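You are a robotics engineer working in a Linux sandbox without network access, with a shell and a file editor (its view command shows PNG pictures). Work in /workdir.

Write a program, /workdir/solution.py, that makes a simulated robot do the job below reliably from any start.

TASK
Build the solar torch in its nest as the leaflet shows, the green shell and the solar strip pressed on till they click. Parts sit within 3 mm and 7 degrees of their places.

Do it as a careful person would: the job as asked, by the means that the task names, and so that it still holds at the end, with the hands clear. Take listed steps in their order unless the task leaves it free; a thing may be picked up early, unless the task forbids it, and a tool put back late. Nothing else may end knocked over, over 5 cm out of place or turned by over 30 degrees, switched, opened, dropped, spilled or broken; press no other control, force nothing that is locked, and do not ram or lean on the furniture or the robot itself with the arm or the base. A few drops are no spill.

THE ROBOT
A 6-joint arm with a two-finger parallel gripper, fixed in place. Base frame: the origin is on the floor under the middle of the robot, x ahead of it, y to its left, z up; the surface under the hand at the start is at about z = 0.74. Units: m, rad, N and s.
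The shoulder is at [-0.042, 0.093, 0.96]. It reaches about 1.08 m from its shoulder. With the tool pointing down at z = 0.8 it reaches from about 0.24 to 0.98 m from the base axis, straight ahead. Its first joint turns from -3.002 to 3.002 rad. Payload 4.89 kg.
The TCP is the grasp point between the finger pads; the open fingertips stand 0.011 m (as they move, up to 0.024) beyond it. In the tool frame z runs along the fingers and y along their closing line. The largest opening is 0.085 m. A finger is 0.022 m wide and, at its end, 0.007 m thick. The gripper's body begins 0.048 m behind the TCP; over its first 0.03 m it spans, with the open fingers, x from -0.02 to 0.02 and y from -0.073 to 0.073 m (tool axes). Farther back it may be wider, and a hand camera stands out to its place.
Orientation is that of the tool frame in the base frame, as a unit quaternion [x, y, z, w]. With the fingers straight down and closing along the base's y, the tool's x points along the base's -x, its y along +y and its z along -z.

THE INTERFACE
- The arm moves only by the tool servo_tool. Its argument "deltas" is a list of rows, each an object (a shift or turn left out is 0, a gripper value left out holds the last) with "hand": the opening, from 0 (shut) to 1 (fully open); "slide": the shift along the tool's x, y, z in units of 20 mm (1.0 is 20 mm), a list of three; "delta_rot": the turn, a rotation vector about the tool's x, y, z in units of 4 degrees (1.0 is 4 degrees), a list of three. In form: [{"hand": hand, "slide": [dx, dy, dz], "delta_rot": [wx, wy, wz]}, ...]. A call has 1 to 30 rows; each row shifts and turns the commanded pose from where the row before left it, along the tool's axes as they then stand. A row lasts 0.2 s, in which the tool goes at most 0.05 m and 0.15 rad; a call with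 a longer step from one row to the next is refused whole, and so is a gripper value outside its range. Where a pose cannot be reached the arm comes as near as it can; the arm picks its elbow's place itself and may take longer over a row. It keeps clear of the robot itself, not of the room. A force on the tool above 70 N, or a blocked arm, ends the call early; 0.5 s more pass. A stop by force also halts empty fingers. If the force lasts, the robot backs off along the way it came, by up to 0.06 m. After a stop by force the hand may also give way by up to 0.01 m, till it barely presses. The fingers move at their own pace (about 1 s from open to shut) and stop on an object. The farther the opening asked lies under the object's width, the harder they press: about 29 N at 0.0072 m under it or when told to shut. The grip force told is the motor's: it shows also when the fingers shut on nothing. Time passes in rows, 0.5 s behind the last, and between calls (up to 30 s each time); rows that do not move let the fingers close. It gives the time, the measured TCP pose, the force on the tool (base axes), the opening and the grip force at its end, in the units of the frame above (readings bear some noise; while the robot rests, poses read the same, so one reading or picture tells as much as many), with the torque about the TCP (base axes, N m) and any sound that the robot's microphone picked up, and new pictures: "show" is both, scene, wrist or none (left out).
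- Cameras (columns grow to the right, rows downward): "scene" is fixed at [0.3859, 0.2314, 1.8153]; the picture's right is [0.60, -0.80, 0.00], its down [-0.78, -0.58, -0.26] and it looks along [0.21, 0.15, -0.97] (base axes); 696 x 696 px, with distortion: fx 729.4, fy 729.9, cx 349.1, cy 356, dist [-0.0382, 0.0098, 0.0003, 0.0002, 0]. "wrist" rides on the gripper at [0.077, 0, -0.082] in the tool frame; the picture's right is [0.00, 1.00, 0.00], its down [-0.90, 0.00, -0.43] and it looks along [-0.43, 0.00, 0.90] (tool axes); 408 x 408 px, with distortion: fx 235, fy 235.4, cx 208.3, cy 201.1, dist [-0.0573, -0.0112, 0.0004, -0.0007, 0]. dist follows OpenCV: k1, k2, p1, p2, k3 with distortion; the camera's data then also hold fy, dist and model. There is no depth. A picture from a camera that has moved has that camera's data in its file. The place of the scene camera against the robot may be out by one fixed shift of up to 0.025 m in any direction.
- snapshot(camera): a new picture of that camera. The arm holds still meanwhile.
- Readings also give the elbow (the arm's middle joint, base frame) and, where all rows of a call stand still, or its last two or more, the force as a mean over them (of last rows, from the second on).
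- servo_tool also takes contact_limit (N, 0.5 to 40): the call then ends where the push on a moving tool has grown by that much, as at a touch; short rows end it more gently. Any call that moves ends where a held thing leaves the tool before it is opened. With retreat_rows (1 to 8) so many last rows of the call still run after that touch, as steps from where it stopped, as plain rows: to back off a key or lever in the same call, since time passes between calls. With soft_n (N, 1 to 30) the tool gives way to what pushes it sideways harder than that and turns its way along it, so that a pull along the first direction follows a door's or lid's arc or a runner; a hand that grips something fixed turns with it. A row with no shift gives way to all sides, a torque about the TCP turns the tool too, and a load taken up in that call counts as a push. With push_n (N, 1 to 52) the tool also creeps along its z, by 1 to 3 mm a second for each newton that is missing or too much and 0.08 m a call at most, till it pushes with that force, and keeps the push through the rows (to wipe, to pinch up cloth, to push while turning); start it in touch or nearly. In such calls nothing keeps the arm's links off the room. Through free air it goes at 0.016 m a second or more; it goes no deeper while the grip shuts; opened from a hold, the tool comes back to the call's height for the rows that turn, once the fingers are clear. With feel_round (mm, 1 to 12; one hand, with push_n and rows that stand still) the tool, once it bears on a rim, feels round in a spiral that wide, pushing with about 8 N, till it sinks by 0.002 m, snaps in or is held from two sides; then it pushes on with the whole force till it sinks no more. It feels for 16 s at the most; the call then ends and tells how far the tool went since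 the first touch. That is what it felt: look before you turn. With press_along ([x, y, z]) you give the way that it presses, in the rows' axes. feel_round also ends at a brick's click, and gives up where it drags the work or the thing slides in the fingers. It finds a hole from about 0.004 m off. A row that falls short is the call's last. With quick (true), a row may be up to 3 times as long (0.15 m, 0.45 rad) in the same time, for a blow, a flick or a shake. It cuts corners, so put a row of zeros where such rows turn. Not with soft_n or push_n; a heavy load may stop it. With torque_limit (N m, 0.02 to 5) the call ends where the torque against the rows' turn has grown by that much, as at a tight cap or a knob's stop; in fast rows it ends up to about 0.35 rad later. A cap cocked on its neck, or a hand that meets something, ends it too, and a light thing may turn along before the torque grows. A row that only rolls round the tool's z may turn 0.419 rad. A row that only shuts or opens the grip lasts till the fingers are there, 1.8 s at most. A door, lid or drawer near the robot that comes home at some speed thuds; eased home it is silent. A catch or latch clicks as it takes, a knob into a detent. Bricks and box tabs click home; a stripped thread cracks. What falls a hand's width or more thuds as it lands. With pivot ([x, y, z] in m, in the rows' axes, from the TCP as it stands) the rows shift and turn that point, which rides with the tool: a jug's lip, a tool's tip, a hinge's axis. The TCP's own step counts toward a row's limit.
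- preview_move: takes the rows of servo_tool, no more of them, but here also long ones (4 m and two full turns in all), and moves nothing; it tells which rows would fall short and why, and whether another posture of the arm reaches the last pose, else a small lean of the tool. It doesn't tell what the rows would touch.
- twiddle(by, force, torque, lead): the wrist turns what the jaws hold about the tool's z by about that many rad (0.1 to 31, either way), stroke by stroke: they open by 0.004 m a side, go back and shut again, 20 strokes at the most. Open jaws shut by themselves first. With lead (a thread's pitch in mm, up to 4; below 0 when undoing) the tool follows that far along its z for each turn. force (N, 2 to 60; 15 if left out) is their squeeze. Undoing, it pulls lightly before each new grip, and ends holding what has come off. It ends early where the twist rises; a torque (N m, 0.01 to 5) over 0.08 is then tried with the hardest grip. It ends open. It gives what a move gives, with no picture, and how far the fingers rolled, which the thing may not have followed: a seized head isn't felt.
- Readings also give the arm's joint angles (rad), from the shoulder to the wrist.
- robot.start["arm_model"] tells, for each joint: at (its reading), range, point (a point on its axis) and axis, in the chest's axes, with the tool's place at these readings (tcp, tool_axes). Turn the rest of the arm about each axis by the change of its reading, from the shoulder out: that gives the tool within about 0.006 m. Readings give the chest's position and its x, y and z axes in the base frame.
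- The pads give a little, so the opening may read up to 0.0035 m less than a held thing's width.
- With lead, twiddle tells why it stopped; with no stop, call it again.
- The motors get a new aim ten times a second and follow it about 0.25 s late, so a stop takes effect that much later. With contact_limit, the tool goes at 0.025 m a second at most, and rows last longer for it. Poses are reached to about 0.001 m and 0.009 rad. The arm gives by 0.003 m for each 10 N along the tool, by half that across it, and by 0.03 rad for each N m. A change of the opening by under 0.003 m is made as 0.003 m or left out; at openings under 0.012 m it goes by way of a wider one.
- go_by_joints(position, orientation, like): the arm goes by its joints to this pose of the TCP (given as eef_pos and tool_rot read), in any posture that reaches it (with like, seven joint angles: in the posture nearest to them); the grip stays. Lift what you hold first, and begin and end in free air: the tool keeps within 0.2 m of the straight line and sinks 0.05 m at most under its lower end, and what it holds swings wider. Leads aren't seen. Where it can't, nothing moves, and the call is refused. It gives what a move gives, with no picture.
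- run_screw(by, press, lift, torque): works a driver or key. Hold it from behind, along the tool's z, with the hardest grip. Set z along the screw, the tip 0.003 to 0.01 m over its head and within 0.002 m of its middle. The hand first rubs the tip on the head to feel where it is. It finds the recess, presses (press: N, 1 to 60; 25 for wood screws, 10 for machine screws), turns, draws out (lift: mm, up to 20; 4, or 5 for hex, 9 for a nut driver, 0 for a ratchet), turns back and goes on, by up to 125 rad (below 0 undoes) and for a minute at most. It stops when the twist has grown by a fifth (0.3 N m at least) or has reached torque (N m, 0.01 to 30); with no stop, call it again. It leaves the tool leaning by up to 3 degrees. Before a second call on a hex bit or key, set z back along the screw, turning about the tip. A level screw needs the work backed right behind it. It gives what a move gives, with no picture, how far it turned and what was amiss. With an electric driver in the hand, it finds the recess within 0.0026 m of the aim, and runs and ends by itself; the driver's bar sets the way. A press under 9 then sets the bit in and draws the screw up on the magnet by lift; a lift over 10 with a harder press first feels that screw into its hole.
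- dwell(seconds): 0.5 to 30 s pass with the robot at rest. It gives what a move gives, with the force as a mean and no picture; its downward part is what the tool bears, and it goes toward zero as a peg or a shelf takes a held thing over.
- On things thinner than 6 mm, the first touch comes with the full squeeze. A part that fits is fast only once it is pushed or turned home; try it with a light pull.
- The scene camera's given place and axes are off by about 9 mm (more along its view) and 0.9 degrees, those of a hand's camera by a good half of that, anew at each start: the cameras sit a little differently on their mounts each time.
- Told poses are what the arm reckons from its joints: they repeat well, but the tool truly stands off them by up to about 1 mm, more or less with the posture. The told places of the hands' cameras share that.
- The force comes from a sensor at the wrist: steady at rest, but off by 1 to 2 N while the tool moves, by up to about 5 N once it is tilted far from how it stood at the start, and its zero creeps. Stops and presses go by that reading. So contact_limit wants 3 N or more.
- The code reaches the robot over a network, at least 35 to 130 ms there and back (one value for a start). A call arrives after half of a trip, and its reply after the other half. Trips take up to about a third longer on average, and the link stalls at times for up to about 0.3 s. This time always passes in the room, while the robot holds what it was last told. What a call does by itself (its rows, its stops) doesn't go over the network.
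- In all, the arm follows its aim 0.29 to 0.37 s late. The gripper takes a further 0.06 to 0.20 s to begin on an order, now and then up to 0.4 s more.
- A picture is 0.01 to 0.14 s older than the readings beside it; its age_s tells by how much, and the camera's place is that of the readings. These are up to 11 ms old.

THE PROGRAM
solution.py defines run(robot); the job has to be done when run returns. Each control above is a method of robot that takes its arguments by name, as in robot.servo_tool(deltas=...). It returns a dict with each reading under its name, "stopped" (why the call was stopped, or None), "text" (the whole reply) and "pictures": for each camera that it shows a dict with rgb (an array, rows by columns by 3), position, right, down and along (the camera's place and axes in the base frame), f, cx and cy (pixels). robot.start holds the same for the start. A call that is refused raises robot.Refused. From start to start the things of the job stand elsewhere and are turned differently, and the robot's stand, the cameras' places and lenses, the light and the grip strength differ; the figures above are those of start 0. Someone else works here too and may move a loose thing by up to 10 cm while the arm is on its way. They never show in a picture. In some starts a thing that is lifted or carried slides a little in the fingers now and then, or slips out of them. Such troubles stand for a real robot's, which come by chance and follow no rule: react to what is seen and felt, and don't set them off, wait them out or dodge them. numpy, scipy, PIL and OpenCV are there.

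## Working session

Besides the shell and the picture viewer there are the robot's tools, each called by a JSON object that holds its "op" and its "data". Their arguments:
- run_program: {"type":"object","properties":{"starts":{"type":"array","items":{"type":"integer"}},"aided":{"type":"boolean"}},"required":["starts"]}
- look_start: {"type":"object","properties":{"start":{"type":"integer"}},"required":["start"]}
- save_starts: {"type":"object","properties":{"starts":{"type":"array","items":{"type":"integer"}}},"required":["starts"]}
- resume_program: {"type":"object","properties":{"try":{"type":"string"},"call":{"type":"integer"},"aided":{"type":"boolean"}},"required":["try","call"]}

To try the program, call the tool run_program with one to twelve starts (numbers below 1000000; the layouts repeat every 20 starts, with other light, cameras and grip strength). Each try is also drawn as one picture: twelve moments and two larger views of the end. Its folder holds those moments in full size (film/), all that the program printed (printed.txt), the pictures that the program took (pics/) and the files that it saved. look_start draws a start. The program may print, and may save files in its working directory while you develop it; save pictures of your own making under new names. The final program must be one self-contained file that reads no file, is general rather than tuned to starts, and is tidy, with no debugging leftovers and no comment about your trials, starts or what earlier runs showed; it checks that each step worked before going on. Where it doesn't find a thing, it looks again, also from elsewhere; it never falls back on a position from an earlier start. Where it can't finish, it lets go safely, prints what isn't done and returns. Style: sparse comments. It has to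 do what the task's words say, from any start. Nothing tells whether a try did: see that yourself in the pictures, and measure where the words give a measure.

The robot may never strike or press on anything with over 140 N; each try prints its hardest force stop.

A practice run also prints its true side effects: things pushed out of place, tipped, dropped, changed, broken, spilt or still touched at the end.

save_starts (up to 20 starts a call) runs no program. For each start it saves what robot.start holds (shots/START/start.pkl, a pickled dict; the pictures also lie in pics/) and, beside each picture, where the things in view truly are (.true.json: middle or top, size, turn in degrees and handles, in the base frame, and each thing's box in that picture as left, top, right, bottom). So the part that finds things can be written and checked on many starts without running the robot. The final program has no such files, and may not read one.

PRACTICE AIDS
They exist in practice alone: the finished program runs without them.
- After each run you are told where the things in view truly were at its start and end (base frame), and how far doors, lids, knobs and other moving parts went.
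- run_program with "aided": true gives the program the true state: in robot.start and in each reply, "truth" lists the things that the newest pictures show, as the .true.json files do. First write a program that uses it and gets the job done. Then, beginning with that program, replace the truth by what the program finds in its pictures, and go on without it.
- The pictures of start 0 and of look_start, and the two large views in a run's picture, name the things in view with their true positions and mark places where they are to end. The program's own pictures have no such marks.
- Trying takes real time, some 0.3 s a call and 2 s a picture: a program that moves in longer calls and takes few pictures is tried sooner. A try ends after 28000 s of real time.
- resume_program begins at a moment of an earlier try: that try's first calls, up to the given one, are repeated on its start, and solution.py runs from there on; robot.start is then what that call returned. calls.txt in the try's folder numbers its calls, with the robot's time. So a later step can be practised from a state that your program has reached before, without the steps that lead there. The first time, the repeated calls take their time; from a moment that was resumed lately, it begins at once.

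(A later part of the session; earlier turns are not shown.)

```bash
cd /workdir; ls; ls src dev runs; wc -l src/* solution.py; cat dev/build.sh dev/notes.py dev/spy.py
```

```text
__pycache__
dev
pics
runs
shots
solution.py
src
start0
dev:
all.py
arm.py
base.py
build.sh
cal10.pkl
cam.py
lib.py
low0.pkl
low1.pkl
mont.py
nest0.pkl
notes.py
prep10.py
rack0.pkl
spy.py
t1.py
t_hand.py
t_lf.py
t_low.py
t_low2.py
t_mid.py
t_nest.py
t_nf.py
t_parts.py
t_rack.py
t_rack2.py
t_sv.py
t_table.py
t_up.py
t_up2.py
truth.pkl
tune.py
vis.py
x1.py
x2.py
x3.py
x4.py

runs:
002_start0
003_start0
004_start0
005_start0
006_start0
007_start0
008_start0
009_start0
009_start1
009_start2
009_start3
009_start4
009_start5
009_start6
009_start7
009_start8
009_start9
010_start0
010_start11
010_start13
010_start14
010_start15
010_start16
010_start18
010_start19
010_start2
010_start3
010_start6
010_start8

src:
a_geometry.py
b_shapes.py
c_things.py
d_vision.py
e_arm.py
f_bench.py
g_job.py
    73 src/a_geometry.py
   260 src/b_shapes.py
   101 src/c_things.py
   313 src/d_vision.py
   121 src/e_arm.py
   179 src/f_bench.py
   289 src/g_job.py
  1383 solution.py
  2719 total
#!/bin/bash
cd /workdir; cat src/[a-z]_*.py dev/notes.py dev/spy.py > solution.py; python3 -m py_compile solution.py && python3 -m pyflakes solution.py 2>/dev/null | head


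_NAMES={'lower shell':'lower shell','pin block':'charging pin block','battery':'torch battery','circuit board':'circuit board','switch':'switch block','lamp cup':'lamp cup','lens':'round lens','green shell':'upper shell','solar strip':'solar strip','leaflet':'leaflet'}
def _fmt(a):
    if isinstance(a, Thing): return a.name
    if isinstance(a, (float, np.floating)): return '%.2f' % a if abs(a) > .8 or a == 0 else ('%.3f' % a).rstrip('0')[:5]
    if isinstance(a, (list, tuple, np.ndarray)): return '[' + ' '.join(_fmt(x) for x in a) + ']'
    return str(a)
NOTES = []
def note(*a):
    import sys
    log = SPY.log
    if a[0] in ('truth', 'find'):
        part = a[1]; job = sys._getframe(1).f_locals['self']
        pose = part.pose if part.pose is not None else (job.arm.pose @ job.in_hand if job.held is part else None)
        ts = [t for _, _, r in log[-(1 if a[0] == 'truth' else 12):] for t in r.get('truth') or [] if t['name'] == _NAMES.get(part.name)]
        if ts and pose is not None:
            t = ts[-1]; R = flat(Z, yaw_of(pose))[:3, :3]
            a = a + ('err', (apply(pose, part.model.middle) - t['centre']) @ R / MM, 'yaw %.0f' % ((yaw_of(pose) / DEG - t['yaw'] + 180) % 360 - 180), 'tilt %.0f/%s' % (np.arccos(min(pose[2, 2], 1)) / DEG, t['tilt']))
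        elif a[0] == 'truth': return
    NOTES.append('%d t%.0f ' % (len(log) - 1, log[-1][2]['time']) + ' '.join(_fmt(x) for x in a))
_print = print
def print(*a):
    NOTES.append('%d t%.0f ' % (len(SPY.log) - 1, SPY.log[-1][2]['time']) + '>>> ' + ' '.join(map(str, a))); _print(*a)


import pickle as _pickle, traceback as _traceback
_run = run
class _Spy:
    def __init__(self, robot):
        self._r = robot; self.Refused = robot.Refused; self.log = []
        self.start = self._keep('start', {}, robot.start)
    def _keep(self, name, kw, reply):
        r = dict(reply)
        if r.get('pictures'): r['pictures'] = {k: v for k, v in r['pictures'].items() if k == 'wrist'}
        self.log.append((name, kw, r))
        out = dict(reply); out.pop('truth', None); return out
    def __getattr__(self, name):
        def call(**kw): return self._keep(name, kw, getattr(self._r, name)(**kw))
        return call
def run(robot):
    global SPY
    SPY = _Spy(robot)
    try: _run(SPY)
    except Exception: print(_traceback.format_exc())
    finally:
        _pickle.dump(SPY.log, open('log.pkl', 'wb')); open('notes.txt', 'w').write('\n'.join(NOTES) + '\n')
```

```bash
cd /workdir; cat src/a_geometry.py src/b_shapes.py src/c_things.py
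```

```text
"""Builds the solar torch in its nest.

Everything is found by matching shape models to pictures of the wrist camera, which is calibrated
on the fingers and the nest first. Poses are 4 x 4 matrices in metres; shapes are given in mm.
"""
from dataclasses import dataclass, field
from functools import lru_cache
from itertools import product

import cv2
import numpy as np
from scipy.spatial import ConvexHull
from scipy.spatial.transform import Rotation

MM = 0.001
DEG = np.pi / 180
X, Y, Z = np.eye(3)


# ---------------------------------------------------------------- poses

def frame(shift=(0, 0, 0), turn=(0, 0, 0)):
    pose = np.eye(4)
    pose[:3, :3] = cv2.Rodrigues(np.array(turn, float))[0]
    pose[:3, 3] = shift
    return pose


def flat(position, yaw):
    return frame(position, yaw * Z)


def from_axes(position, y, z):
    pose = frame(position)
    pose[:3, :3] = np.array([np.cross(y, z), y, z]).T
    return pose


def inv(pose):
    out = np.eye(4)
    out[:3, :3] = pose[:3, :3].T
    out[:3, 3] = -pose[:3, :3].T @ pose[:3, 3]
    return out


def apply(pose, points):
    return np.asarray(points) @ pose[:3, :3].T + pose[:3, 3]


def moved(pose, shift=(0, 0, 0), turn=(0, 0, 0)):
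    """The pose shifted, and turned about its own origin, along the base's axes."""
    out = frame(pose[:3, 3] + shift, turn)
    out[:3, :3] = out[:3, :3] @ pose[:3, :3]
    return out


def turn_of(pose):
    return Rotation.from_matrix(pose[:3, :3]).as_rotvec()


def yaw_of(pose):
    return np.arctan2(pose[1, 0], pose[0, 0])


def apart(a, b):
    """Distance and angle between two poses."""
    return np.linalg.norm(a[:3, 3] - b[:3, 3]), np.linalg.norm(turn_of(inv(a) @ b))


def unit(v):
    return v / (np.linalg.norm(v, axis=-1, keepdims=True) + 1e-12)


# ---------------------------------------------------------------- shapes

TABLE, DARK, PALE, RED, YELLOW, GREEN, BOARD, WOOD, NAVY, GLASS, PAPER, ANY = range(12)
PLAIN, HOLLOW, BLANK = range(3)


class Model:
    """Convex solids as (points, colour, kind) and lines as (points, normal of their surface).

    A hollow solid shows only its round outline and hides none of the lines; a blank one shows no edges.
    """

    def __init__(self, solids, lines=()):
        points, ends, normals, planes, owners, self.solids = [], [], [], [], [], []
        count = 0
        for corners, colour, kind in solids:
            corners = np.array(corners, float) * MM
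            hull = ConvexHull(corners)
            faces = hull.equations
            planes.append(faces[np.unique(faces.round(5), axis=0, return_index=True)[1]])
            self.solids.append(slice(count, count + len(corners)))
            for i, k in product(range(len(faces)), range(3)):
                j = hull.neighbors[i, k]
                pair = faces[[i, j], :3]
                cut = kind == HOLLOW and max(np.abs(pair[:, 0]).max(), pair[:, 2].max()) > 0.9999
                if i < j and pair[0] @ pair[1] < 0.9999 and kind != BLANK and not cut:
                    ends.append(np.delete(hull.simplices[i], k) + count)
                    normals.append(pair)
                    owners.append(kind)
            points.append(corners)
            count += len(corners)
        for path, normal in lines:
            for i in range(count, count + len(path) - 1):
                ends.append((i, i + 1))
                normals.append((normal, normal))
                owners.append(PLAIN)
            points.append(np.array(path, float) * MM)
            count += len(path)
        self.points = np.vstack(points)
        self.ends = np.array(ends, int).reshape(-1, 2)
        self.normals = np.array(normals, float).reshape(-1, 2, 3)
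        bend = (self.normals[:, 0] * self.normals[:, 1]).sum(1)
        self.outer = np.array(owners) == HOLLOW
        self.sharp = ((bend < 0.6) | (bend > 0.99995)) & ~self.outer
        self.colours = np.array([colour for _, colour, _ in solids])
        self.hollow = np.array([kind == HOLLOW for _, _, kind in solids])
        self.planes = np.vstack(planes)
        self.first = np.cumsum([0] + [len(p) for p in planes[:-1]])
        self.low, self.high = self.points.min(0), self.points.max(0)
        self.middle = (self.low + self.high) / 2
        self.radius = np.linalg.norm(self.points - self.middle, axis=1).max()

    def cast(self, eye, points, grow=-0.12 * MM):
        """At which share of the way from the eye to each point each solid is entered; inf if never."""
        height = self.planes[:, :3] @ eye + self.planes[:, 3] - grow
        rate = (points - eye) @ self.planes[:, :3].T
        rate[np.abs(rate) < 1e-12] = 1e-12
        share = -height / rate
        enter = np.maximum.reduceat(np.where(rate < 0, share, -np.inf), self.first, axis=1)
        leave = np.minimum.reduceat(np.where(rate > 0, share, np.inf), self.first, axis=1)
        return np.where((enter < leave) & (leave > 0), enter, np.inf)

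    def hits(self, pose, eye, points, grow=0.0):
        """The first such share and the colour met there, with the model at a pose."""
        eye, points = apply(inv(pose), eye), apply(inv(pose), points)
        near = np.linalg.norm(np.cross(unit(points - eye), self.middle - eye), axis=1) < self.radius + abs(grow)
        share, colour = np.full(len(points), np.inf), np.zeros(len(points), int)
        for chunk in np.array_split(np.flatnonzero(near), near.sum() // 4000 + 1):
            shares = self.cast(eye, points[chunk], grow)
            share[chunk], colour[chunk] = shares.min(1), self.colours[shares.argmin(1)]
        return share, colour

    def distance(self, points, far=0.03):
        """The least signed distance of the points from the model, or a little less."""
        points = points[((points > self.low - far) & (points < self.high + far)).all(1)]
        if len(points) == 0:
            return far
        heights = points @ self.planes[:, :3].T + self.planes[:, 3]
        return min(np.maximum.reduceat(heights, self.first, axis=1).min(), far)

    def outline(self, eye, step):
        """Points on the edges seen from the eye, step radians apart, and the edges' directions."""
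        a, b = self.points[self.ends[:, 0]], self.points[self.ends[:, 1]]
        facing = (self.normals * unit(eye - (a + b) / 2)[:, None]).sum(2)
        seen = (facing[:, 0] * facing[:, 1] < 0) | (self.sharp & (facing.max(1) > 0.05))
        steps = np.linalg.norm(unit(a - eye) - unit(b - eye), axis=1) / step
        counts = np.where(seen & (steps > 0.4), np.ceil(steps), 0).astype(int)
        edge = np.repeat(np.arange(len(counts)), counts)
        share = (np.arange(len(edge)) - np.repeat(np.cumsum(counts) - counts, counts) + 0.5) / counts[edge]
        points = a[edge] + (b - a)[edge] * share[:, None]
        free = ~((self.cast(eye, points) < 1) & (self.outer[edge, None] | ~self.hollow)).any(1)
        return points[free], unit(b - a)[edge[free]]

    @lru_cache(None)
    def skin(self, step):
        """Points along all the edges."""
        a, b = self.points[self.ends[:, 0]], self.points[self.ends[:, 1]]
        points = np.vstack([np.linspace(p, q, int(np.linalg.norm(q - p) / step) + 2) for p, q in zip(a, b)])
        return points[np.unique(np.floor(points / step * 2), axis=0, return_index=True)[1]]


def box(x0, x1, y0, y1, z0, z1):
    return list(product((x0, x1), (y0, y1), (z0, z1)))


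def prism(axis, outline, a, b):
    return [np.insert(np.array(p, float), axis, t) for p in outline for t in (a, b)]


def turned(*profile, sides=24):
    """A round body about x, from (x, radius) pairs."""
    return [(x, r * np.cos(a), r * np.sin(a)) for x, r in profile for a in np.arange(sides) * 2 * np.pi / sides]


def arch(side, power, *profile):
    """Half a body above (side 1) or below z = 0, from (x, half width, height) sections."""
    angles = np.linspace(0, np.pi, 15)
    across = np.sign(np.cos(angles)) * np.abs(np.cos(angles)) ** (2 / power)
    up = np.abs(np.sin(angles).round(9)) ** (2 / power)
    return [(x, w * u, side * h * v) for x, w, h in profile for u, v in zip(across, up)]


def line(z, *path):
    return [(x, y, z) for x, y in path], Z


def loop(x0, x1, y0, y1, z):
    return line(z, (x0, y0), (x1, y0), (x1, y1), (x0, y1), (x0, y0))


def circle(x, y, z, radius):
    return line(z, *[(x + radius * np.cos(a), y + radius * np.sin(a)) for a in np.linspace(0, 2 * np.pi, 11)])


def shell(side, colour, kind):
    body = arch(side, 3.9, (-84, 17.2, 13.4), (-82.8, 19.8, 16), (-80, 21, 17.1), (50, 21, 17.1))
    head = arch(side, 2, (34, 19, 14), (49, 25.2, 25), (55, 27, 27), (63, 28.1, 28.1), (73.8, 28.1, 28.1))
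    bezel = arch(side, 2, (70, 26.1, 26.1), (84.2, 26.1, 26.1))
    return [(points, colour, kind) for points in (body, head, bezel)]


def lower_shell():
    rim = [(-84, 0), (-84, 17), (-82.8, 19.8), (-80, 21), (34, 21), (39, 21.7), (44, 23.1), (49, 25.1), (54, 26.7),
           (59, 27.7), (64, 28.1), (74, 28.1), (74.5, 26.2), (84.2, 26.2), (84.2, 20.6), (80.7, 20.6), (80.7, 23.7),
           (77, 23.7), (77, 20.5), (75, 20.5), (75, 23), (69.8, 23), (69.8, 25.5)]
    solids = shell(-1, YELLOW, HOLLOW)
    lines = [loop(22.5, 41, -8.3, 8.3, -4), loop(24.2, 39.4, -6.5, 6.5, -4), loop(43.2, 45.2, -12, 12, -2.6)]
    lines += [loop(x - 1, x + 1, y, 17, -2.9) for x, y in ((-56.9, -17), (-8.8, -17), (-2.8, -5), (16.2, -5))]
    for s in (1, -1):
        solids.append((box(-80, 34, s * 18.7, s * 20, -8, 0), YELLOW, BLANK))
        lines += [line(0, *[(x, s * y) for x, y in rim]), line(0, (-81, 0), (-81, s * 18.55), (34, s * 18.55)),
                  loop(46.8, 50.9, s * 8.4, s * 20.8, 0)]
        lines += [line(0, (x - 1.1, s * 18), (x - 1.1, s * 13.4), (x + 1.1, s * 13.4), (x + 1.1, s * 18))
                  for x in (-69.8, -61.7, -47.8, -17.8)]
    return Model(solids, lines)


def upper_shell():
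    pads = [(box(-11.5, 31.5, s * 19, s * 22, 2, 11), ANY, BLANK) for s in (1, -1)]
    return Model(shell(1, GREEN, PLAIN) + pads, [loop(-56.5, 33.7, -13.3, 13.3, 18.3)])


def nest():
    def post(inner, outer, top):
        return [(inner, 8), (outer, 8), (outer, top), (inner + 2.3 * np.sign(inner), top), (inner, top - 2.3)]

    solids = [box(-112, 112, -50, 50, 0, 8), box(60, 72, -12, 12, 8, 12.1)]
    solids += [prism(1, post(s * 85, s * 95, 31.5), -12, 12) for s in (1, -1)]
    for a, b in ((-74, -58), (2, 18)):
        solids += [box(a, b, -21.35, 21.35, 8, 23.3)] + [prism(0, post(s * 21.35, s * 33, 35.4), a, b) for s in (1, -1)]
    return Model([(points, PALE, PLAIN) for points in solids])


def rack():
    shown = [box(-125, 125, -35, 35, 0, 7.8)] + [box(-90 + s * 1.3, -90 + s * 7.6, -20, 20, 7.8, 16.5) for s in (1, -1)]
    shown += [box(x - 3, x + 3, -20, 20, 7.8, 18) for x in (39.5, 103)]
    cradle = [box(-40, -34, -13, 13, 7.8, 23), box(-18, -10, -18, 18, 7.8, 12)]
    return Model([(points, WOOD, PLAIN) for points in shown] + [(points, WOOD, BLANK) for points in cradle])


def pin_block():
    solids = [(box(-7, 7, -13, 13, 0, 20.8), PALE, PLAIN), (box(-15, -7, -10.4, 10.4, 0, 1.7), PALE, PLAIN)]
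    solids += [(box(-14.5, -7, s * 5.4, s * 7.2, 4.9, 11.1), ANY, PLAIN) for s in (1, -1)]
    return Model(solids, [loop(-0.9, 4.05, s * 4.8, s * 7.8, 20.9) for s in (1, -1)])


def battery():
    solids = [(box(-22.2, 12.2, -12.9, 12.9, 0, 22), DARK, BLANK), (box(12.2, 22.2, -12.9, 12.9, 0, 21.5), DARK, BLANK),
              (box(12.2, 22.2, -12.9, 12.9, 21.5, 22), RED, BLANK), (box(-22.2, 22.2, -12.9, 12.9, 0, 22), ANY, PLAIN)]
    return Model(solids, [line(22, (12.2, -12.9), (12.2, 12.9))])


def circuit_board():
    outline = [(u * (7.8 - dx), 0.85 + v * (5 - dy)) for u, v in product((1, -1), repeat=2) for dx, dy in ((1.2, 0), (0, 1.2))]
    solids = [(box(-13.5, 13.5, -13, 13, 0, 1.7), BOARD, PLAIN), (prism(2, outline, 1.7, 13.6), RED, PLAIN),
              (box(-3, 3, -10.6, -8.4, 1.7, 3), WOOD, PLAIN)]
    solids += [(box(x - 1.7, x + 1.7, 8.2, 10.8, 1.7, 3), DARK, BLANK) for x in (-9, -3, 3, 9)]
    return Model(solids, [circle(s * 9.55, -9.1, 1.7, 2.1) for s in (1, -1)])


def switch():
    solids = [(box(-6.9, 6.9, -5.95, 5.95, 0, 12.9), ANY, PLAIN), (box(-6.9, 6.9, -5.95, 5.95, 12.9, 19.5), DARK, PLAIN)]
    return Model(solids, [loop(x - 0.6, x + 0.6, -1.3, 1.3, 21.2) for x in (-4.4, 0, 4.4)])


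def lamp_cup():
    pieces = [turned((-14, 8), (-7.4, 8), sides=16), turned((-7.4, 8.3), (2.1, 15.6), (11.5, 20.5)), turned((11.5, 22.6), (14, 22.6))]
    return Model([(points, GLASS, PLAIN) for points in pieces])


def leaflet():
    return Model([(prism(0, [(0, 0), (149, 265), (193, 0)], -210, 210), PAPER, PLAIN)])


def corner(left, back):
    return Model([(box(left - 900, left, -900, 900, 0, 900), ANY, BLANK), (box(-900, 900, back, back + 900, 0, 900), ANY, BLANK)])


def tip(gap):
    """How far the fingertips stand beyond the TCP."""
    return np.interp(gap / MM, [0, 9, 17, 30, 42, 51, 68.5, 85.3], [24.1, 24.5, 24.4, 23.5, 22.3, 20.9, 17, 11]) * MM


def pad(gap, side):
    end, inner = tip(gap) / MM, gap / MM / 2
    outline = [(s * x, end - z) for s in (1, -1) for x, z in ((8, 0), (11, 3), (11, 37.5))]
    return prism(1, outline, side * inner, side * (inner + 6.65))


def finger_pads(gap):
    end, inner = tip(gap) / MM, gap / MM / 2
    solids, lines = [], []
    for s in (1, -1):
        solids += [(pad(gap, s), DARK, PLAIN), (box(-13, 13, s * (inner + 6.7), s * 75, -60, end - 6), DARK, BLANK)]
        lines.append(([(11, s * (inner + 1.5), end - z) for z in (3, 37.5)], X))
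    return Model(solids, lines)


@lru_cache(None)
def gripper(gap_mm):
    """The fingers and the palm, in the tool's frame."""
    end, inner = tip(gap_mm * MM) / MM, gap_mm / 2
    solids = [box(-20, 20, -73, 73, -78, -48), box(-36, 36, -36, 36, -78, -66)]
    for s in (1, -1):
        back = [(8, 3, 7, end - 5), (10, 3, 12, end - 13), (12, 3, 15, end - 38)]
        link = [(15, inner + 4, inner + 21, end - 35), (20, 0.45 * inner + 2, 64 + 0.2 * inner, -50)]
        solids += [pad(gap_mm * MM, s),
                   [p for x, a, b, z in back for p in box(-x, x, s * (inner + a), s * (inner + b), z, z)],
                   [p for x, a, b, z in link for p in box(-x, x, s * a, s * b, z, z)]]
    return Model([(points, DARK, PLAIN) for points in solids])


@lru_cache(None)
def hand_points(gap_mm):
    """Points on the gripper, its camera and the wrist."""
    bulk = [box(30, 97, -24, 24, -120, -68), box(-62, 40, -40, 40, -160, -95), box(-55, 55, -55, 55, -300, -160)]
    pads = Model([(pad(gap_mm * MM, s), DARK, PLAIN) for s in (1, -1)])
    return np.vstack([pads.skin(3 * MM), gripper(gap_mm).skin(9 * MM), Model([(p, DARK, PLAIN) for p in bulk]).skin(0.025)])


# ---------------------------------------------------------------- things

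@dataclass(eq=False)
class Thing:
    """Lengths in mm.

    ups: the directions that can point up when it lies on a top, the usual one first.
    seat: its place in the torch; lead: how far above that it first meets its neighbours;
    floor: how low the fingertips may go there.
    grips: (x, y, height of the fingertips, turn, width) from above, the best first.
    holds: (middle, closing axis, width) for taking it from any side.
    symmetry: HALF if a half turn about z changes nothing, ROUND if no turn about x does.
    """

    name: str
    model: Model
    ups: tuple = (Z,)
    seat: tuple = None
    lead: float = 0.0
    floor: float = 0.0
    grips: tuple = ()
    holds: tuple = ()
    symmetry: int = 0
    pose: np.ndarray = None
    refuted: list = field(default_factory=list)

    @property
    def middle(self):
        return apply(self.pose, self.model.middle)

    @property
    def foot(self):
        """The point of the top that bears it, under its middle."""
        return np.r_[self.middle[:2], apply(self.pose, self.model.points)[:, 2].min()]

    def resting(self, up, yaw, point):
        """Its pose with that direction up and its middle over a point of the top that bears it."""
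        up = unit(np.array(up, float))
        pose = frame(turn=yaw * Z) @ inv(from_axes((0, 0, 0), unit(np.cross(up, X if abs(up[0]) < 0.8 else -Z)), up))
        pose[:3, 3] = point - apply(pose, self.model.middle) * (1, 1, 0) - (self.model.points @ up).min() * Z
        return pose

    def looks_like(self, pose, all_round=False):
        """The poses that can't be told from this one; of a round thing that lies, those with y level."""
        if self.symmetry == HALF:
            return [pose, pose @ frame(turn=np.pi * Z)]
        if self.symmetry != ROUND:
            return [pose]
        axis = pose[:3, 0]
        sides = [flat(Z, yaw * DEG)[:3, 1] for yaw in range(0, 360, 30)] if abs(axis[2]) > 0.95 else [np.cross(Z, axis)]
        poses = [from_axes(pose[:3, 3], unit(y - axis * (axis @ y)), unit(np.cross(axis, y))) for y in sides]
        return poses + [p @ frame(turn=np.pi * X) for p in poses if all_round]

    def like(self, pose, wanted):
        """Of the poses that look the same, the one nearest to the wanted one."""
        if self.symmetry == ROUND:
            axis = pose[:3, 0] * (-1 if self.model.high[0] < 3 * MM and pose[:3, 0] @ wanted[:3, 0] < 0 else 1)
            y = unit(wanted[:3, 1] - axis * (axis @ wanted[:3, 1]) + np.cross(wanted[:3, 2], axis))
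            return from_axes(pose[:3, 3], y, np.cross(axis, y))
        if self.symmetry == HALF and pose[:3, 0] @ wanted[:3, 0] < 0:
            return pose @ frame(turn=np.pi * Z)
        return pose


HALF, ROUND = 1, 2
PARTING = 39.9 * MM
RACK_PLACES = {"lamp cup": (-27, 0, 30.7), "lens": (-90, 0, 30.5), "solar strip": (75, 0, 18)}


def make_parts():
    """The parts in the leaflet's order."""
    return [
        Thing("lower shell", lower_shell(), [(0.077, 0, 1), -Z], (0, 0, 0), 14, -25,
              [(x, 0, z, 0, 42) for z in (-14, -9) for x in (-12, -22, -34, -44)],
              [((x, 0, -6), Y, 42) for x in (0, 20, -25, -55)]),
        Thing("pin block", pin_block(), [Z, -X, Y, -Y, -Z, (1, 0, 0.8)], (-65.5, 0, -13), 13, 0.7,
              [(0, 0, z, 0, 26) for z in (10.5, 14, 16.5)],
              [((0, 0, 10.5), Y, 26), ((0, 0, 16), X, 14), ((0, 0, 10.4), Z, 21)]),
        Thing("battery", battery(), [Z, Y, -Y, -Z, X, -X], (-32.85, 0, -13), 13, 0.7,
              [(x, 0, z, 0, 26) for z in (10.5, 14, 17) for x in (0, -9, 9)],
              [((0, 0, 11), Y, 26), ((0, 0, 11), X, 45), ((0, 0, 11), Z, 22)]),
        Thing("circuit board", circuit_board(), [Z, -Z, (0, 1, -0.65), (0, -1, -0.55), (1, 0, -0.5), (-1, 0, -0.5)],
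              (6.7, 0, -2.9), 5.5, 0.8, [(0, 0.85, z, 0, 10) for z in (5, 8)],
              [((0, 0.85, 9), Y, 10), ((0, 0.85, 9), X, 15.6), ((0, 0, 1), Y, 26), ((0, 0, 1), X, 27), ((0, 0.85, 6.8), Z, 13.6)]),
        Thing("switch", switch(), [Z, Y, X, -Z], (31.8, 0, -13), 10, -2.6,
              [(0, 0, z, 0, 12) for z in (9.5, 13.5, 15.5)],
              [((0, 0, 10), Y, 12), ((0, 0, 10), X, 14), ((0, 0, 10), Z, 20)], HALF),
        Thing("lamp cup", lamp_cup(), [(0.57, 0, 1), -X, X], (60.2, 0, -0.4), 11, 0.5,
              [(12.7, 0, z, 0, 45) for z in (-1, 2.5)],
              [((12.7, 0, 0), Y, 45), ((-10.7, 0, 0), Y, 16)], ROUND),
        Thing("lens", Model([(turned((-1.1, 22.4), (1.1, 22.4)), GLASS, PLAIN)]), [X], (78.85, 0, -1.2), 11, 23,
              [(0, 0, z, 90, 2.3) for z in (15.5,)], [((0, 0, 0), Y, 45)], ROUND),
        Thing("green shell", upper_shell(), [Z, (-0.077, 0, -1)], (0, 0, 0), 7, -4,
              [(x, 0, z, 0, 42) for z in (1.5, 5) for x in (-10, 8, -26, -42)],
              [((x, 0, 6), Y, 42) for x in (0, 20, -25, -55)]),
        Thing("solar strip", Model([(box(-43.7, 43.7, -12.4, 12.4, 0, 2.8), NAVY, PLAIN)]), [Z], (-11.4, 0, 16.3), 6, 18.8,
              [(x, 0, z, 0, 25) for z in (-1, 0.5) for x in (0, -10, 10)],
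              [((x, 0, 1.4), Y, 25) for x in (0, -15, 15)], HALF),
    ]
```

```bash
cd /workdir; cat src/d_vision.py src/e_arm.py
```

```text
# ---------------------------------------------------------------- vision

# Mean and spread of each colour: log brightness against the table's, red - green, yellow - blue.
PALETTE = np.array([
    [(0.0, -0.22, -0.29), (0.5, 0.06, 0.075)],
    [(-0.7, 0.0, -0.02), (0.36, 0.07, 0.09)],
    [(0.3, 0.03, 0.05), (0.36, 0.055, 0.075)],
    [(-0.25, 0.8, 0.5), (0.45, 0.3, 0.19)],
    [(-0.2, 0.28, 1.08), (0.5, 0.13, 0.27)],
    [(-0.15, -1.25, 0.75), (0.4, 0.35, 0.24)],
    [(-0.6, -0.46, 0.13), (0.4, 0.19, 0.13)],
    [(0.1, 0.24, 0.41), (0.4, 0.07, 0.1)],
    [(-1.15, -0.05, -0.33), (0.3, 0.1, 0.27)],
    [(0.25, -0.02, -0.01), (0.25, 0.1, 0.14)],
    [(0.1, 0.05, 0.3), (0.6, 0.15, 0.3)],
], np.float32)


class View:
    """A picture of the wrist camera, with the hand's pose and opening."""

    def __init__(self, picture, tool, gap, mount):
        self.tool, self.gap, self.mount = tool, gap, mount
        rgb = np.asarray(picture["rgb"], np.float32)
        self.size = np.array(rgb.shape[1::-1])
        self.focal = np.array([picture["f"], picture.get("fy", picture["f"])])
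        self.centre = np.array([picture["cx"], picture["cy"]])
        self.dist = np.array(picture.get("dist", np.zeros(5)), float)
        mix = np.array([[1 / 3, 1 / 3, 1 / 3], [1, -1, 0], [0.5, 0.5, -1]], np.float32)
        self.image = rgb @ mix.T * np.float32([1, 0.7, 0.8])
        tones = cv2.GaussianBlur(rgb, (0, 0), 0.7) @ mix.T
        level = tones[..., :1] + 10
        tones = np.dstack([np.log(level), tones[..., 1:] / level])
        table = (np.abs(tones[..., 1:] - PALETTE[TABLE, 0, 1:]) < 0.11).all(2)
        if table.sum() > 500:
            usual = np.median(tones[table], axis=0)
            tones -= usual - PALETTE[TABLE, 0]
            share = cv2.blur(np.float32(table), (121, 121))
            tones[..., 0] -= 0.7 * cv2.blur(tones[..., 0] * table, (121, 121)) / (share + 0.05)
        else:
            tones[..., 0] -= np.median(tones[..., 0])
        self.tones = tones

    @property
    def pose(self):
        return self.tool @ self.mount

    @property
    def eye(self):
        return self.pose[:3, 3]

    def project(self, points):
        """Pixels of points in the camera's frame."""
        x, y = (points[:, :2] / np.maximum(points[:, 2:], 1e-4)).T
        k1, k2, p1, p2, k3 = self.dist
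        r = np.minimum(x * x + y * y, 2.2)
        gain = 1 + r * (k1 + r * (k2 + r * k3))
        return self.centre + self.focal * np.stack([x * gain + 2 * p1 * x * y + p2 * (r + 2 * x * x),
                                                    y * gain + p1 * (r + 2 * y * y) + 2 * p2 * x * y], 1)

    def inside(self, pixels):
        return ((pixels > 3) & (pixels < self.size - 4)).all(1)

    def masked(self, points, margin):
        """Which points are behind the gripper."""
        return gripper(round(self.gap / MM)).hits(self.tool, self.eye, points, margin)[0] < 1

    def sees(self, point):
        return self.inside(self.project(apply(inv(self.pose), [point])))[0] and not self.masked([point], 3 * MM)[0]


def camera_pose(picture):
    return from_axes(picture["position"], unit(np.array(picture["down"])), unit(np.array(picture["along"])))


def sample(image, pixels):
    pixels = np.asarray(pixels, np.float32)
    return cv2.remap(image, pixels[..., 0], pixels[..., 1], cv2.INTER_CUBIC, borderMode=cv2.BORDER_REPLICATE)


class Edges:
    """A model's visible edges, each point paired with an edge of the picture within reach (pixels)."""

    SPACING = 2.0

    def __init__(self, view, model, seen, reach, hidden):
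        self.view = view
        points, directions = model.outline(inv(seen)[:3, 3], self.SPACING / view.focal[0])
        local = apply(seen, points)
        pixels = view.project(local)
        keep = view.inside(pixels) & (local[:, 2] > 0.02) & ~hidden(apply(view.pose, local))
        self.points, pixels = points[keep], pixels[keep]
        along = unit(view.project(apply(seen, self.points + 1e-4 * directions[keep])) - pixels)
        self.normals = along @ np.array([[0, 1], [-1, 0]])
        self.targets, self.weights, self.clear = pixels, np.zeros(len(pixels)), np.zeros(len(pixels))
        if len(pixels) == 0:
            return
        across = np.abs(self.normals @ pixels.T - (self.normals * pixels).sum(1, keepdims=True))
        beside = np.abs(along @ pixels.T - (along * pixels).sum(1, keepdims=True)) < 0.6 * self.SPACING
        self.clear = np.interp(np.where(beside & (across > 0.35), across, 99).min(1), [1.6, 3.2], [0.1, 1])
        steps = np.arange(-np.ceil(reach) - 1.5, np.ceil(reach) + 1.6, 0.5)
        path = pixels[:, None] + self.normals[:, None] * steps[:, None]
        profile = sum(sample(view.image, path + along[:, None] * t) for t in (-0.9, 0, 0.9)) / 3
        slope = np.linalg.norm(profile[:, 3:] - profile[:, :-3], axis=2) / 1.5
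        where, inner = (steps[3:] + steps[:-3]) / 2, slope[:, 1:-1]
        peaks = (inner >= slope[:, :-2]) & (inner > slope[:, 2:])
        merit = peaks * np.sqrt(inner) * np.exp(-0.5 * (where[1:-1] / (0.7 * reach)) ** 2)
        best, rows = merit.argmax(1) + 1, np.arange(len(pixels))
        left, top, right = (slope[rows, best + i] for i in (-1, 0, 1))
        offset = where[best] + 0.25 * np.clip((left - right) / np.minimum(left - 2 * top + right, -1e-6), -1, 1)
        self.targets = pixels + self.normals * offset[:, None]
        self.weights = self.clear * (merit.max(1) > 0) * np.interp(top, [2.5, 6, 14], [0, 0.6, 1])

    def errors(self, seen):
        return ((self.view.project(apply(seen, self.points)) - self.targets) * self.normals).sum(1)


def solve(terms, spread, reaches):
    """The unknowns that lay the models on the pictures' edges, and the share of edges that then match.

    A term is (view, model, its pose in the camera's frame as a function of the unknowns, test for hidden points).
    """
    spread = np.array(spread, float)
    x = np.zeros(len(spread))
    for reach in reaches:
        matches = [(Edges(view, model, seen(x), reach, hidden), seen) for view, model, seen, hidden in terms]
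        for _ in range(2):
            hessian, gradient = np.diag(spread ** -2), x / spread ** 2
            for edges, seen in matches:
                error = edges.errors(seen(x))
                slopes = np.array([edges.errors(seen(x + step)) - error for step in 1e-6 * np.eye(len(x))]) / 1e-6
                weight = edges.weights / (1 + (error / (0.35 * reach)) ** 2) ** 2
                hessian, gradient = hessian + slopes * weight @ slopes.T, gradient + slopes @ (weight * error)
            x = x - np.linalg.solve(hessian, gradient)
    matched = sum(edges.weights @ np.exp(-0.5 * (edges.errors(seen(x)) / 0.6) ** 2) for edges, seen in matches)
    return x, matched / (sum(edges.clear.sum() for edges, _ in matches) + 5)


def nothing(points):
    return np.zeros(len(points), bool)


def hidden_by(view, others):
    def hidden(points):
        out = view.masked(points, 0.7 * MM)
        for other in others:
            out |= other.model.hits(other.pose, view.eye, points, -2 * MM * other.model.hollow.any())[0] < 0.995
        return out

    return hidden


def fit(model, views, pose, others, shift, turn, reaches=(4, 3, 2, 1.5), axes=np.eye(3)):
    """Refines a pose by edges; shift (mm) and turn (degrees) tell how far off it may be along the axes."""
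    centre = frame(model.middle)

    def placed(x):
        return moved(pose @ centre, axes @ x[:3], axes @ x[3:]) @ inv(centre)

    terms = [(v, model, lambda x, back=inv(v.pose): back @ placed(x), hidden_by(v, others)) for v in views]
    x, quality = solve(terms, np.r_[np.multiply(shift, MM), np.multiply(turn, DEG)], reaches)
    return placed(x), quality


class Plan:
    """Pictures laid on a level plane, with the evidence for each colour against what is known to be there."""

    def __init__(self, views, centre, half, step, others):
        self.eye, self.centre, self.step = views[0].eye, np.array(centre, float), step
        self.half = int(np.ceil(half / step))
        side = np.arange(-self.half, self.half + 1) * step
        shape = (len(side), len(side))
        self.points = (self.centre + side[None, :, None] * X + side[:, None, None] * Y).reshape(-1, 3)
        sums = np.zeros((len(self.points), ANY + 2), np.float32)
        for view in views:
            pixels = view.project(apply(inv(view.pose), self.points))
            cells = np.flatnonzero(view.inside(pixels))
            cells = cells[~view.masked(self.points[cells], 1.5 * MM)]
            depth, behind = np.full(len(cells), np.inf), np.full(len(cells), TABLE)
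            for other in others:
                share, colour = other.model.hits(other.pose, view.eye, self.points[cells], 0.5 * step)
                share = np.maximum(share, 1.001 * other.model.hollow.any())
                behind, depth = np.where(share < depth, colour, behind), np.minimum(share, depth)
            free = (depth > 1) & (behind != ANY)
            tones = sample(view.tones, pixels.reshape(*shape, 2)).reshape(-1, 1, 3)[cells[free]]
            likeness = np.exp(-0.4 * (((tones - PALETTE[:, 0]) / PALETTE[:, 1]) ** 2).sum(2))
            known = likeness[np.arange(len(tones)), behind[free]][:, None]
            floor = np.maximum(known, 0.06)
            sums[cells[free]] += np.c_[(likeness - floor) / (likeness + floor), np.clip(1 - known / 0.12, 0, 1), np.ones(len(tones))]
        means = (sums / np.maximum(sums[:, -1:], 1)).reshape(*shape, -1)
        self.evidence, self.stray = means[..., :ANY], means[..., ANY]
        self.bare = (means[..., -1] > 0) & (self.stray < 0.1)

    def point(self, column, row):
        return self.centre + np.array([column - self.half, row - self.half, 0]) * self.step

    def own(self, model):
        return self.evidence[..., np.setdiff1d(model.colours, ANY)].max(2).clip(0)

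    def paint(self, model, pose, half):
        """The model's colours on the middle of the plane, and -1 beside it."""
        points = apply(pose, model.points)
        rays = points - self.eye
        spots = self.eye + rays * ((self.centre[2] - self.eye[2]) / np.minimum(rays[:, 2:], -0.02))
        spots = np.int32(((spots - self.centre)[:, :2] / self.step + half) * 16)
        canvas = np.full((2 * half + 1,) * 2, -1, np.int16)
        order = [-np.linalg.norm(rays[solid].mean(0)) if model.colours[i] != ANY else -9 for i, solid in enumerate(model.solids)]
        order[0] = min(order[0], -8) if model.colours[0] == BOARD and pose[2, 2] > 0.5 else order[0]
        for i in np.argsort(order):
            cv2.fillConvexPoly(canvas, cv2.convexHull(spots[model.solids[i]]), int(model.colours[i]), cv2.LINE_8, 4)
        return canvas

    def scores(self, model, pose, half, own):
        """How well the model explains the plane at each shift, in pixels, and its coloured area."""
        canvas = self.paint(model, pose, half)
        body = np.uint8(canvas >= 0)
        ring = np.float32(cv2.dilate(body, np.ones((7, 7))) > cv2.dilate(body, np.ones((3, 3))))
        total = -cv2.matchTemplate(0.6 * own + 0.4 * self.stray, ring, cv2.TM_CCORR)
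        for colour in np.setdiff1d(model.colours, ANY):
            total += cv2.matchTemplate(np.ascontiguousarray(self.evidence[..., colour]), np.float32(canvas == colour), cv2.TM_CCORR)
        return total, ((canvas >= 0) & (canvas != ANY)).sum()


def match_colours(thing, views, poses, reach, others, cells=16):
    """Slides each pose about by up to reach; gives (gain in m2, share of the thing that matches, pose), best first."""
    model = thing.model
    step, half = model.radius / cells, int(1.5 * cells) + 3
    centre = np.mean([apply(pose, model.middle) for pose in poses], axis=0)
    plans = [Plan([view], centre, reach + half * step, step, others) for view in views]
    owns = [plan.own(model) for plan in plans]
    found = []
    for pose in poses:
        total, area = (sum(a) for a in zip(*(plan.scores(model, pose, half, own) for plan, own in zip(plans, owns))))
        row, column = np.unravel_index(total.argmax(), total.shape)
        shift = plans[0].point(column + half, row + half) - centre
        found.append((total.max() * step ** 2, total.max() / (area + 1), moved(pose, shift)))
    return sorted(found, key=lambda item: -item[0])


def blobs(thing, plan):
    """The likeliest places for a thing on a plane."""
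    own, size = plan.own(thing.model), thing.model.radius / plan.step
    bump = cv2.GaussianBlur(own, (0, 0), 0.4 * size) - 0.8 * cv2.GaussianBlur(np.maximum(own, plan.stray), (0, 0), size)
    rows, columns = np.nonzero((bump == cv2.dilate(bump, np.ones((int(size) + 2,) * 2))) & (bump > 0.03))
    return [plan.point(columns[i], rows[i]) for i in np.argsort(-bump[rows, columns])]


def find_mount(view):
    """The camera's pose on the hand, roughly, from the fingers in one picture."""
    pads, seen = finger_pads(view.gap), inv(view.mount)
    edges = Edges(view, pads, seen, 1, nothing)
    grey = cv2.GaussianBlur(np.log(view.image[..., 0] + 10), (0, 0), 1.5)
    slope = np.dstack([cv2.Sobel(grey, -1, 1, 0), cv2.Sobel(grey, -1, 0, 1)])

    def merit(shift):
        pixels = view.project(apply(seen, edges.points) - shift).round().astype(int).clip(0, view.size - 1)
        return np.sqrt(np.abs((slope[pixels[:, 1], pixels[:, 0]] * edges.normals).sum(1))).mean()

    side, deep = np.arange(-19.5, 20, 1.5) * MM, np.arange(-27, 28, 3) * MM
    rough = view.mount @ frame(max(np.array(list(product(side, side, deep))), key=merit))
    term = (view, pads, lambda x: inv(rough @ frame(x[:3], x[3:])), nothing)
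    x, _ = solve([term], [0.005] * 3 + [0.004] * 3, (4, 3, 2, 1.5))
    return rough @ frame(x[:3], x[3:])


def calibrate(thing, views):
    """The camera's pose on the hand and the thing's pose, from the fingers and from views all round the thing."""
    mount = views[0].mount

    def camera(x):
        return mount @ frame(x[:3], x[3:6])

    def placed(x):
        return moved(thing.pose, x[6:9], x[9:])

    terms = [(v, thing.model, lambda x, v=v: inv(v.tool @ camera(x)) @ placed(x), hidden_by(v, [])) for v in views]
    terms.append((views[0], finger_pads(views[0].gap), lambda x: inv(camera(x)), nothing))
    x, quality = solve(terms, [0.004] * 3 + [0.015] * 3 + [0.005] * 3 + [0.0005, 0.0005, 0.02], (9, 7, 5, 4, 3, 2, 1.5))
    return camera(x), placed(x), quality


def nearest(views, point):
    return sorted(views, key=lambda v: np.linalg.norm(v.eye - point) + (not v.sees(point + 0.01 * Z)))[:3]


def settle(thing, views, pose, others):
    """Fits a thing that should be just about at the pose; gives (merit, pose)."""
    pose, quality = fit(thing.model, views, pose, others, (1.5, 1.5, 1.5), (3, 3, 3))
    share = match_colours(thing, views, [pose], 0, others, 22)[0][1]
    return quality + share, pose, quality, share


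def refine(thing, views, pose, others, slack=1):
    """Fits a resting thing's place and heading, by colours and then by edges; gives (merit, pose)."""
    model, centre = thing.model, frame(thing.model.middle)
    poses = [moved(pose @ centre, turn=yaw * DEG * Z) @ inv(centre) for yaw in range(-6, 7, 2)]
    cells = 22 if model.radius < 0.04 else 44
    _, share, pose = match_colours(thing, views, poses, 0.2 * model.radius, others, cells)[0]
    side = model.radius / MM / 20 + 1.5
    pose, quality = fit(model, views, pose, others, (side, side, 0.5 * slack), (0.5 * slack, 0.5 * slack, 8), (6, 4, 3, 2, 1.5))
    return quality + share, pose, quality, share


def search(thing, views, point, reach, others, ups, tries=2, slack=1):
    """Poses of the thing resting near the point, with their merits, the best first."""
    poses = [thing.resting(up, yaw * DEG, point) for up in ups for yaw in range(0, 360, 10)]
    kept = []
    for _, _, pose in match_colours(thing, views, poses, reach, others):
        if len(kept) < tries and all(apart(thing.like(pose, other), other)[1] > 35 * DEG for other in kept):
            kept.append(pose)
    return sorted((refine(thing, views, pose, others, slack) for pose in kept), key=lambda item: -item[0])


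# ---------------------------------------------------------------- arm

SHOULDER = np.array([0.06, 0.0, 0.96])
DOWN = frame(turn=np.pi * Y)
OPEN = 0.085


def raised(pose, height):
    return moved(pose, height * Z)


def bearing(point):
    return np.arctan2(point[1] - SHOULDER[1], point[0] - SHOULDER[0])


def pointing(position, heading, tilt=0.0):
    """The tool looking down and along the heading; a tilt swings the fingers back under the camera."""
    return flat(position, heading) @ DOWN @ frame(turn=tilt * Y)


def wrist(position, axis):
    """For a tool along axis: the fifth joint's axis, and the middles of the three wrist joints."""
    last = position - 0.242 * axis
    x, y, _ = last - SHOULDER
    swing = np.arctan2(y, x) - np.arcsin(min(0.1333 / np.hypot(x, y), 1))
    across = np.array([-np.sin(swing), np.cos(swing), 0])
    ahead = unit(np.cross(axis, across))
    return ahead, np.array([last - 0.0997 * ahead - 0.1333 * across, last - 0.0997 * ahead, last])


def roll_of(pose):
    ahead = wrist(pose[:3, 3], pose[:3, 2])[0]
    return np.arctan2(pose[:3, 1] @ ahead, -pose[:3, 0] @ ahead)


def reachable(pose):
    return 0.25 < np.linalg.norm(wrist(pose[:3, 3], pose[:3, 2])[1][0] - SHOULDER) < 0.802 and abs(roll_of(pose)) < 2.98


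def arm_points(pose, gap):
    ball = 0.075 * unit(np.array(list(product((-1, 0, 1), repeat=3)), float))
    joints = wrist(pose[:3, 3], pose[:3, 2])[1]
    return np.vstack([apply(pose, hand_points(round(gap / MM))), (joints[:, None] + ball).reshape(-1, 3)])


def between(start, end, share):
    """A pose on the straight way, rolled so that the last joint stays in its range."""
    position = start[:3, 3] + share * (end[:3, 3] - start[:3, 3])
    axis = unit(start[:3, 2] + share * (end[:3, 2] - start[:3, 2]))
    roll = roll_of(start) + share * (roll_of(end) - roll_of(start))
    ahead = wrist(position, axis)[0]
    return from_axes(position, np.sin(roll) * ahead + np.cos(roll) * np.cross(ahead, axis), axis)


def way(start, goals, step):
    """Poses through the goals, each within one row of the one before."""
    poses = []
    for goal in goals:
        shift, turn = apart(start, goal)
        count = int(max(shift / step, max(turn, abs(roll_of(goal) - roll_of(start))) / 0.11)) + 1
        poses += [between(start, goal, (i + 1) / count) for i in range(count)]
        start = goal
    return poses


class Arm:
    """Absolute moves on top of the relative rows; a Kalman filter follows the commanded pose."""

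    NOISE = np.diag([0.0004 ** 2] * 3 + [0.003 ** 2] * 3)

    def __init__(self, robot):
        self.robot, self.sounds = robot, []
        self.read(robot.start)
        self.aim, self.doubt = self.pose, self.NOISE
        self.mount = inv(self.pose) @ camera_pose(robot.start["pictures"]["wrist"])

    def read(self, reply):
        self.reply = reply
        self.pose = frame(reply["eef_pos"], Rotation.from_quat(reply["tool_rot"]).as_rotvec())
        self.gap = reply["finger_gap"]
        self.sounds += [str(reply["heard"])] if reply.get("heard") else []

    def view(self):
        return View(self.reply["pictures"]["wrist"], self.pose, self.gap, self.mount)

    def follow(self, start, touching):
        """Updates the commanded pose from the reading after a call."""
        error = np.r_[self.pose[:3, 3] - self.aim[:3, 3], turn_of(self.pose @ inv(self.aim))]
        lever = np.eye(6)
        lever[:3, 3:] = np.cross(np.eye(3), self.aim[:3, 3] - start[:3, 3]).T
        self.doubt = lever @ self.doubt @ lever.T + 0.01 * self.NOISE
        spread = np.linalg.inv(self.doubt + self.NOISE)
        if self.reply["stopped"] or (error @ spread @ error > 30 and not touching):
            self.aim, self.doubt = self.pose, 4 * self.NOISE
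        elif not touching:
            gain = self.doubt @ spread
            self.doubt = self.doubt - gain @ self.doubt
            self.aim = moved(self.aim, *np.split(gain @ error, 2))

    def go(self, *goals, gap=None, step=0.04, rest=0, show=False, touching=False, **options):
        """Moves through the goals; False if the move was stopped."""
        poses = way(self.aim, goals, step) + [goals[-1] if goals else self.aim] * rest
        while poses:
            start, rows = self.aim, []
            for pose in poses[:30]:
                delta = inv(self.aim) @ pose
                rows.append({"slide": (delta[:3, 3] / 0.02).tolist(), "delta_rot": (turn_of(delta) / (4 * DEG)).tolist()})
                self.aim = pose
            if gap is not None:
                rows[0]["hand"] = float(np.clip(gap / OPEN, 0, 1))
            poses = poses[30:]
            self.read(self.robot.servo_tool(deltas=rows, show="wrist" if show and not poses else "none", **options))
            self.follow(start, touching)
            if self.reply["stopped"]:
                return False
        return True

    def hand(self, gap):
        self.read(self.robot.servo_tool(deltas=[{"hand": float(np.clip(gap / OPEN, 0, 1))}]))
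```

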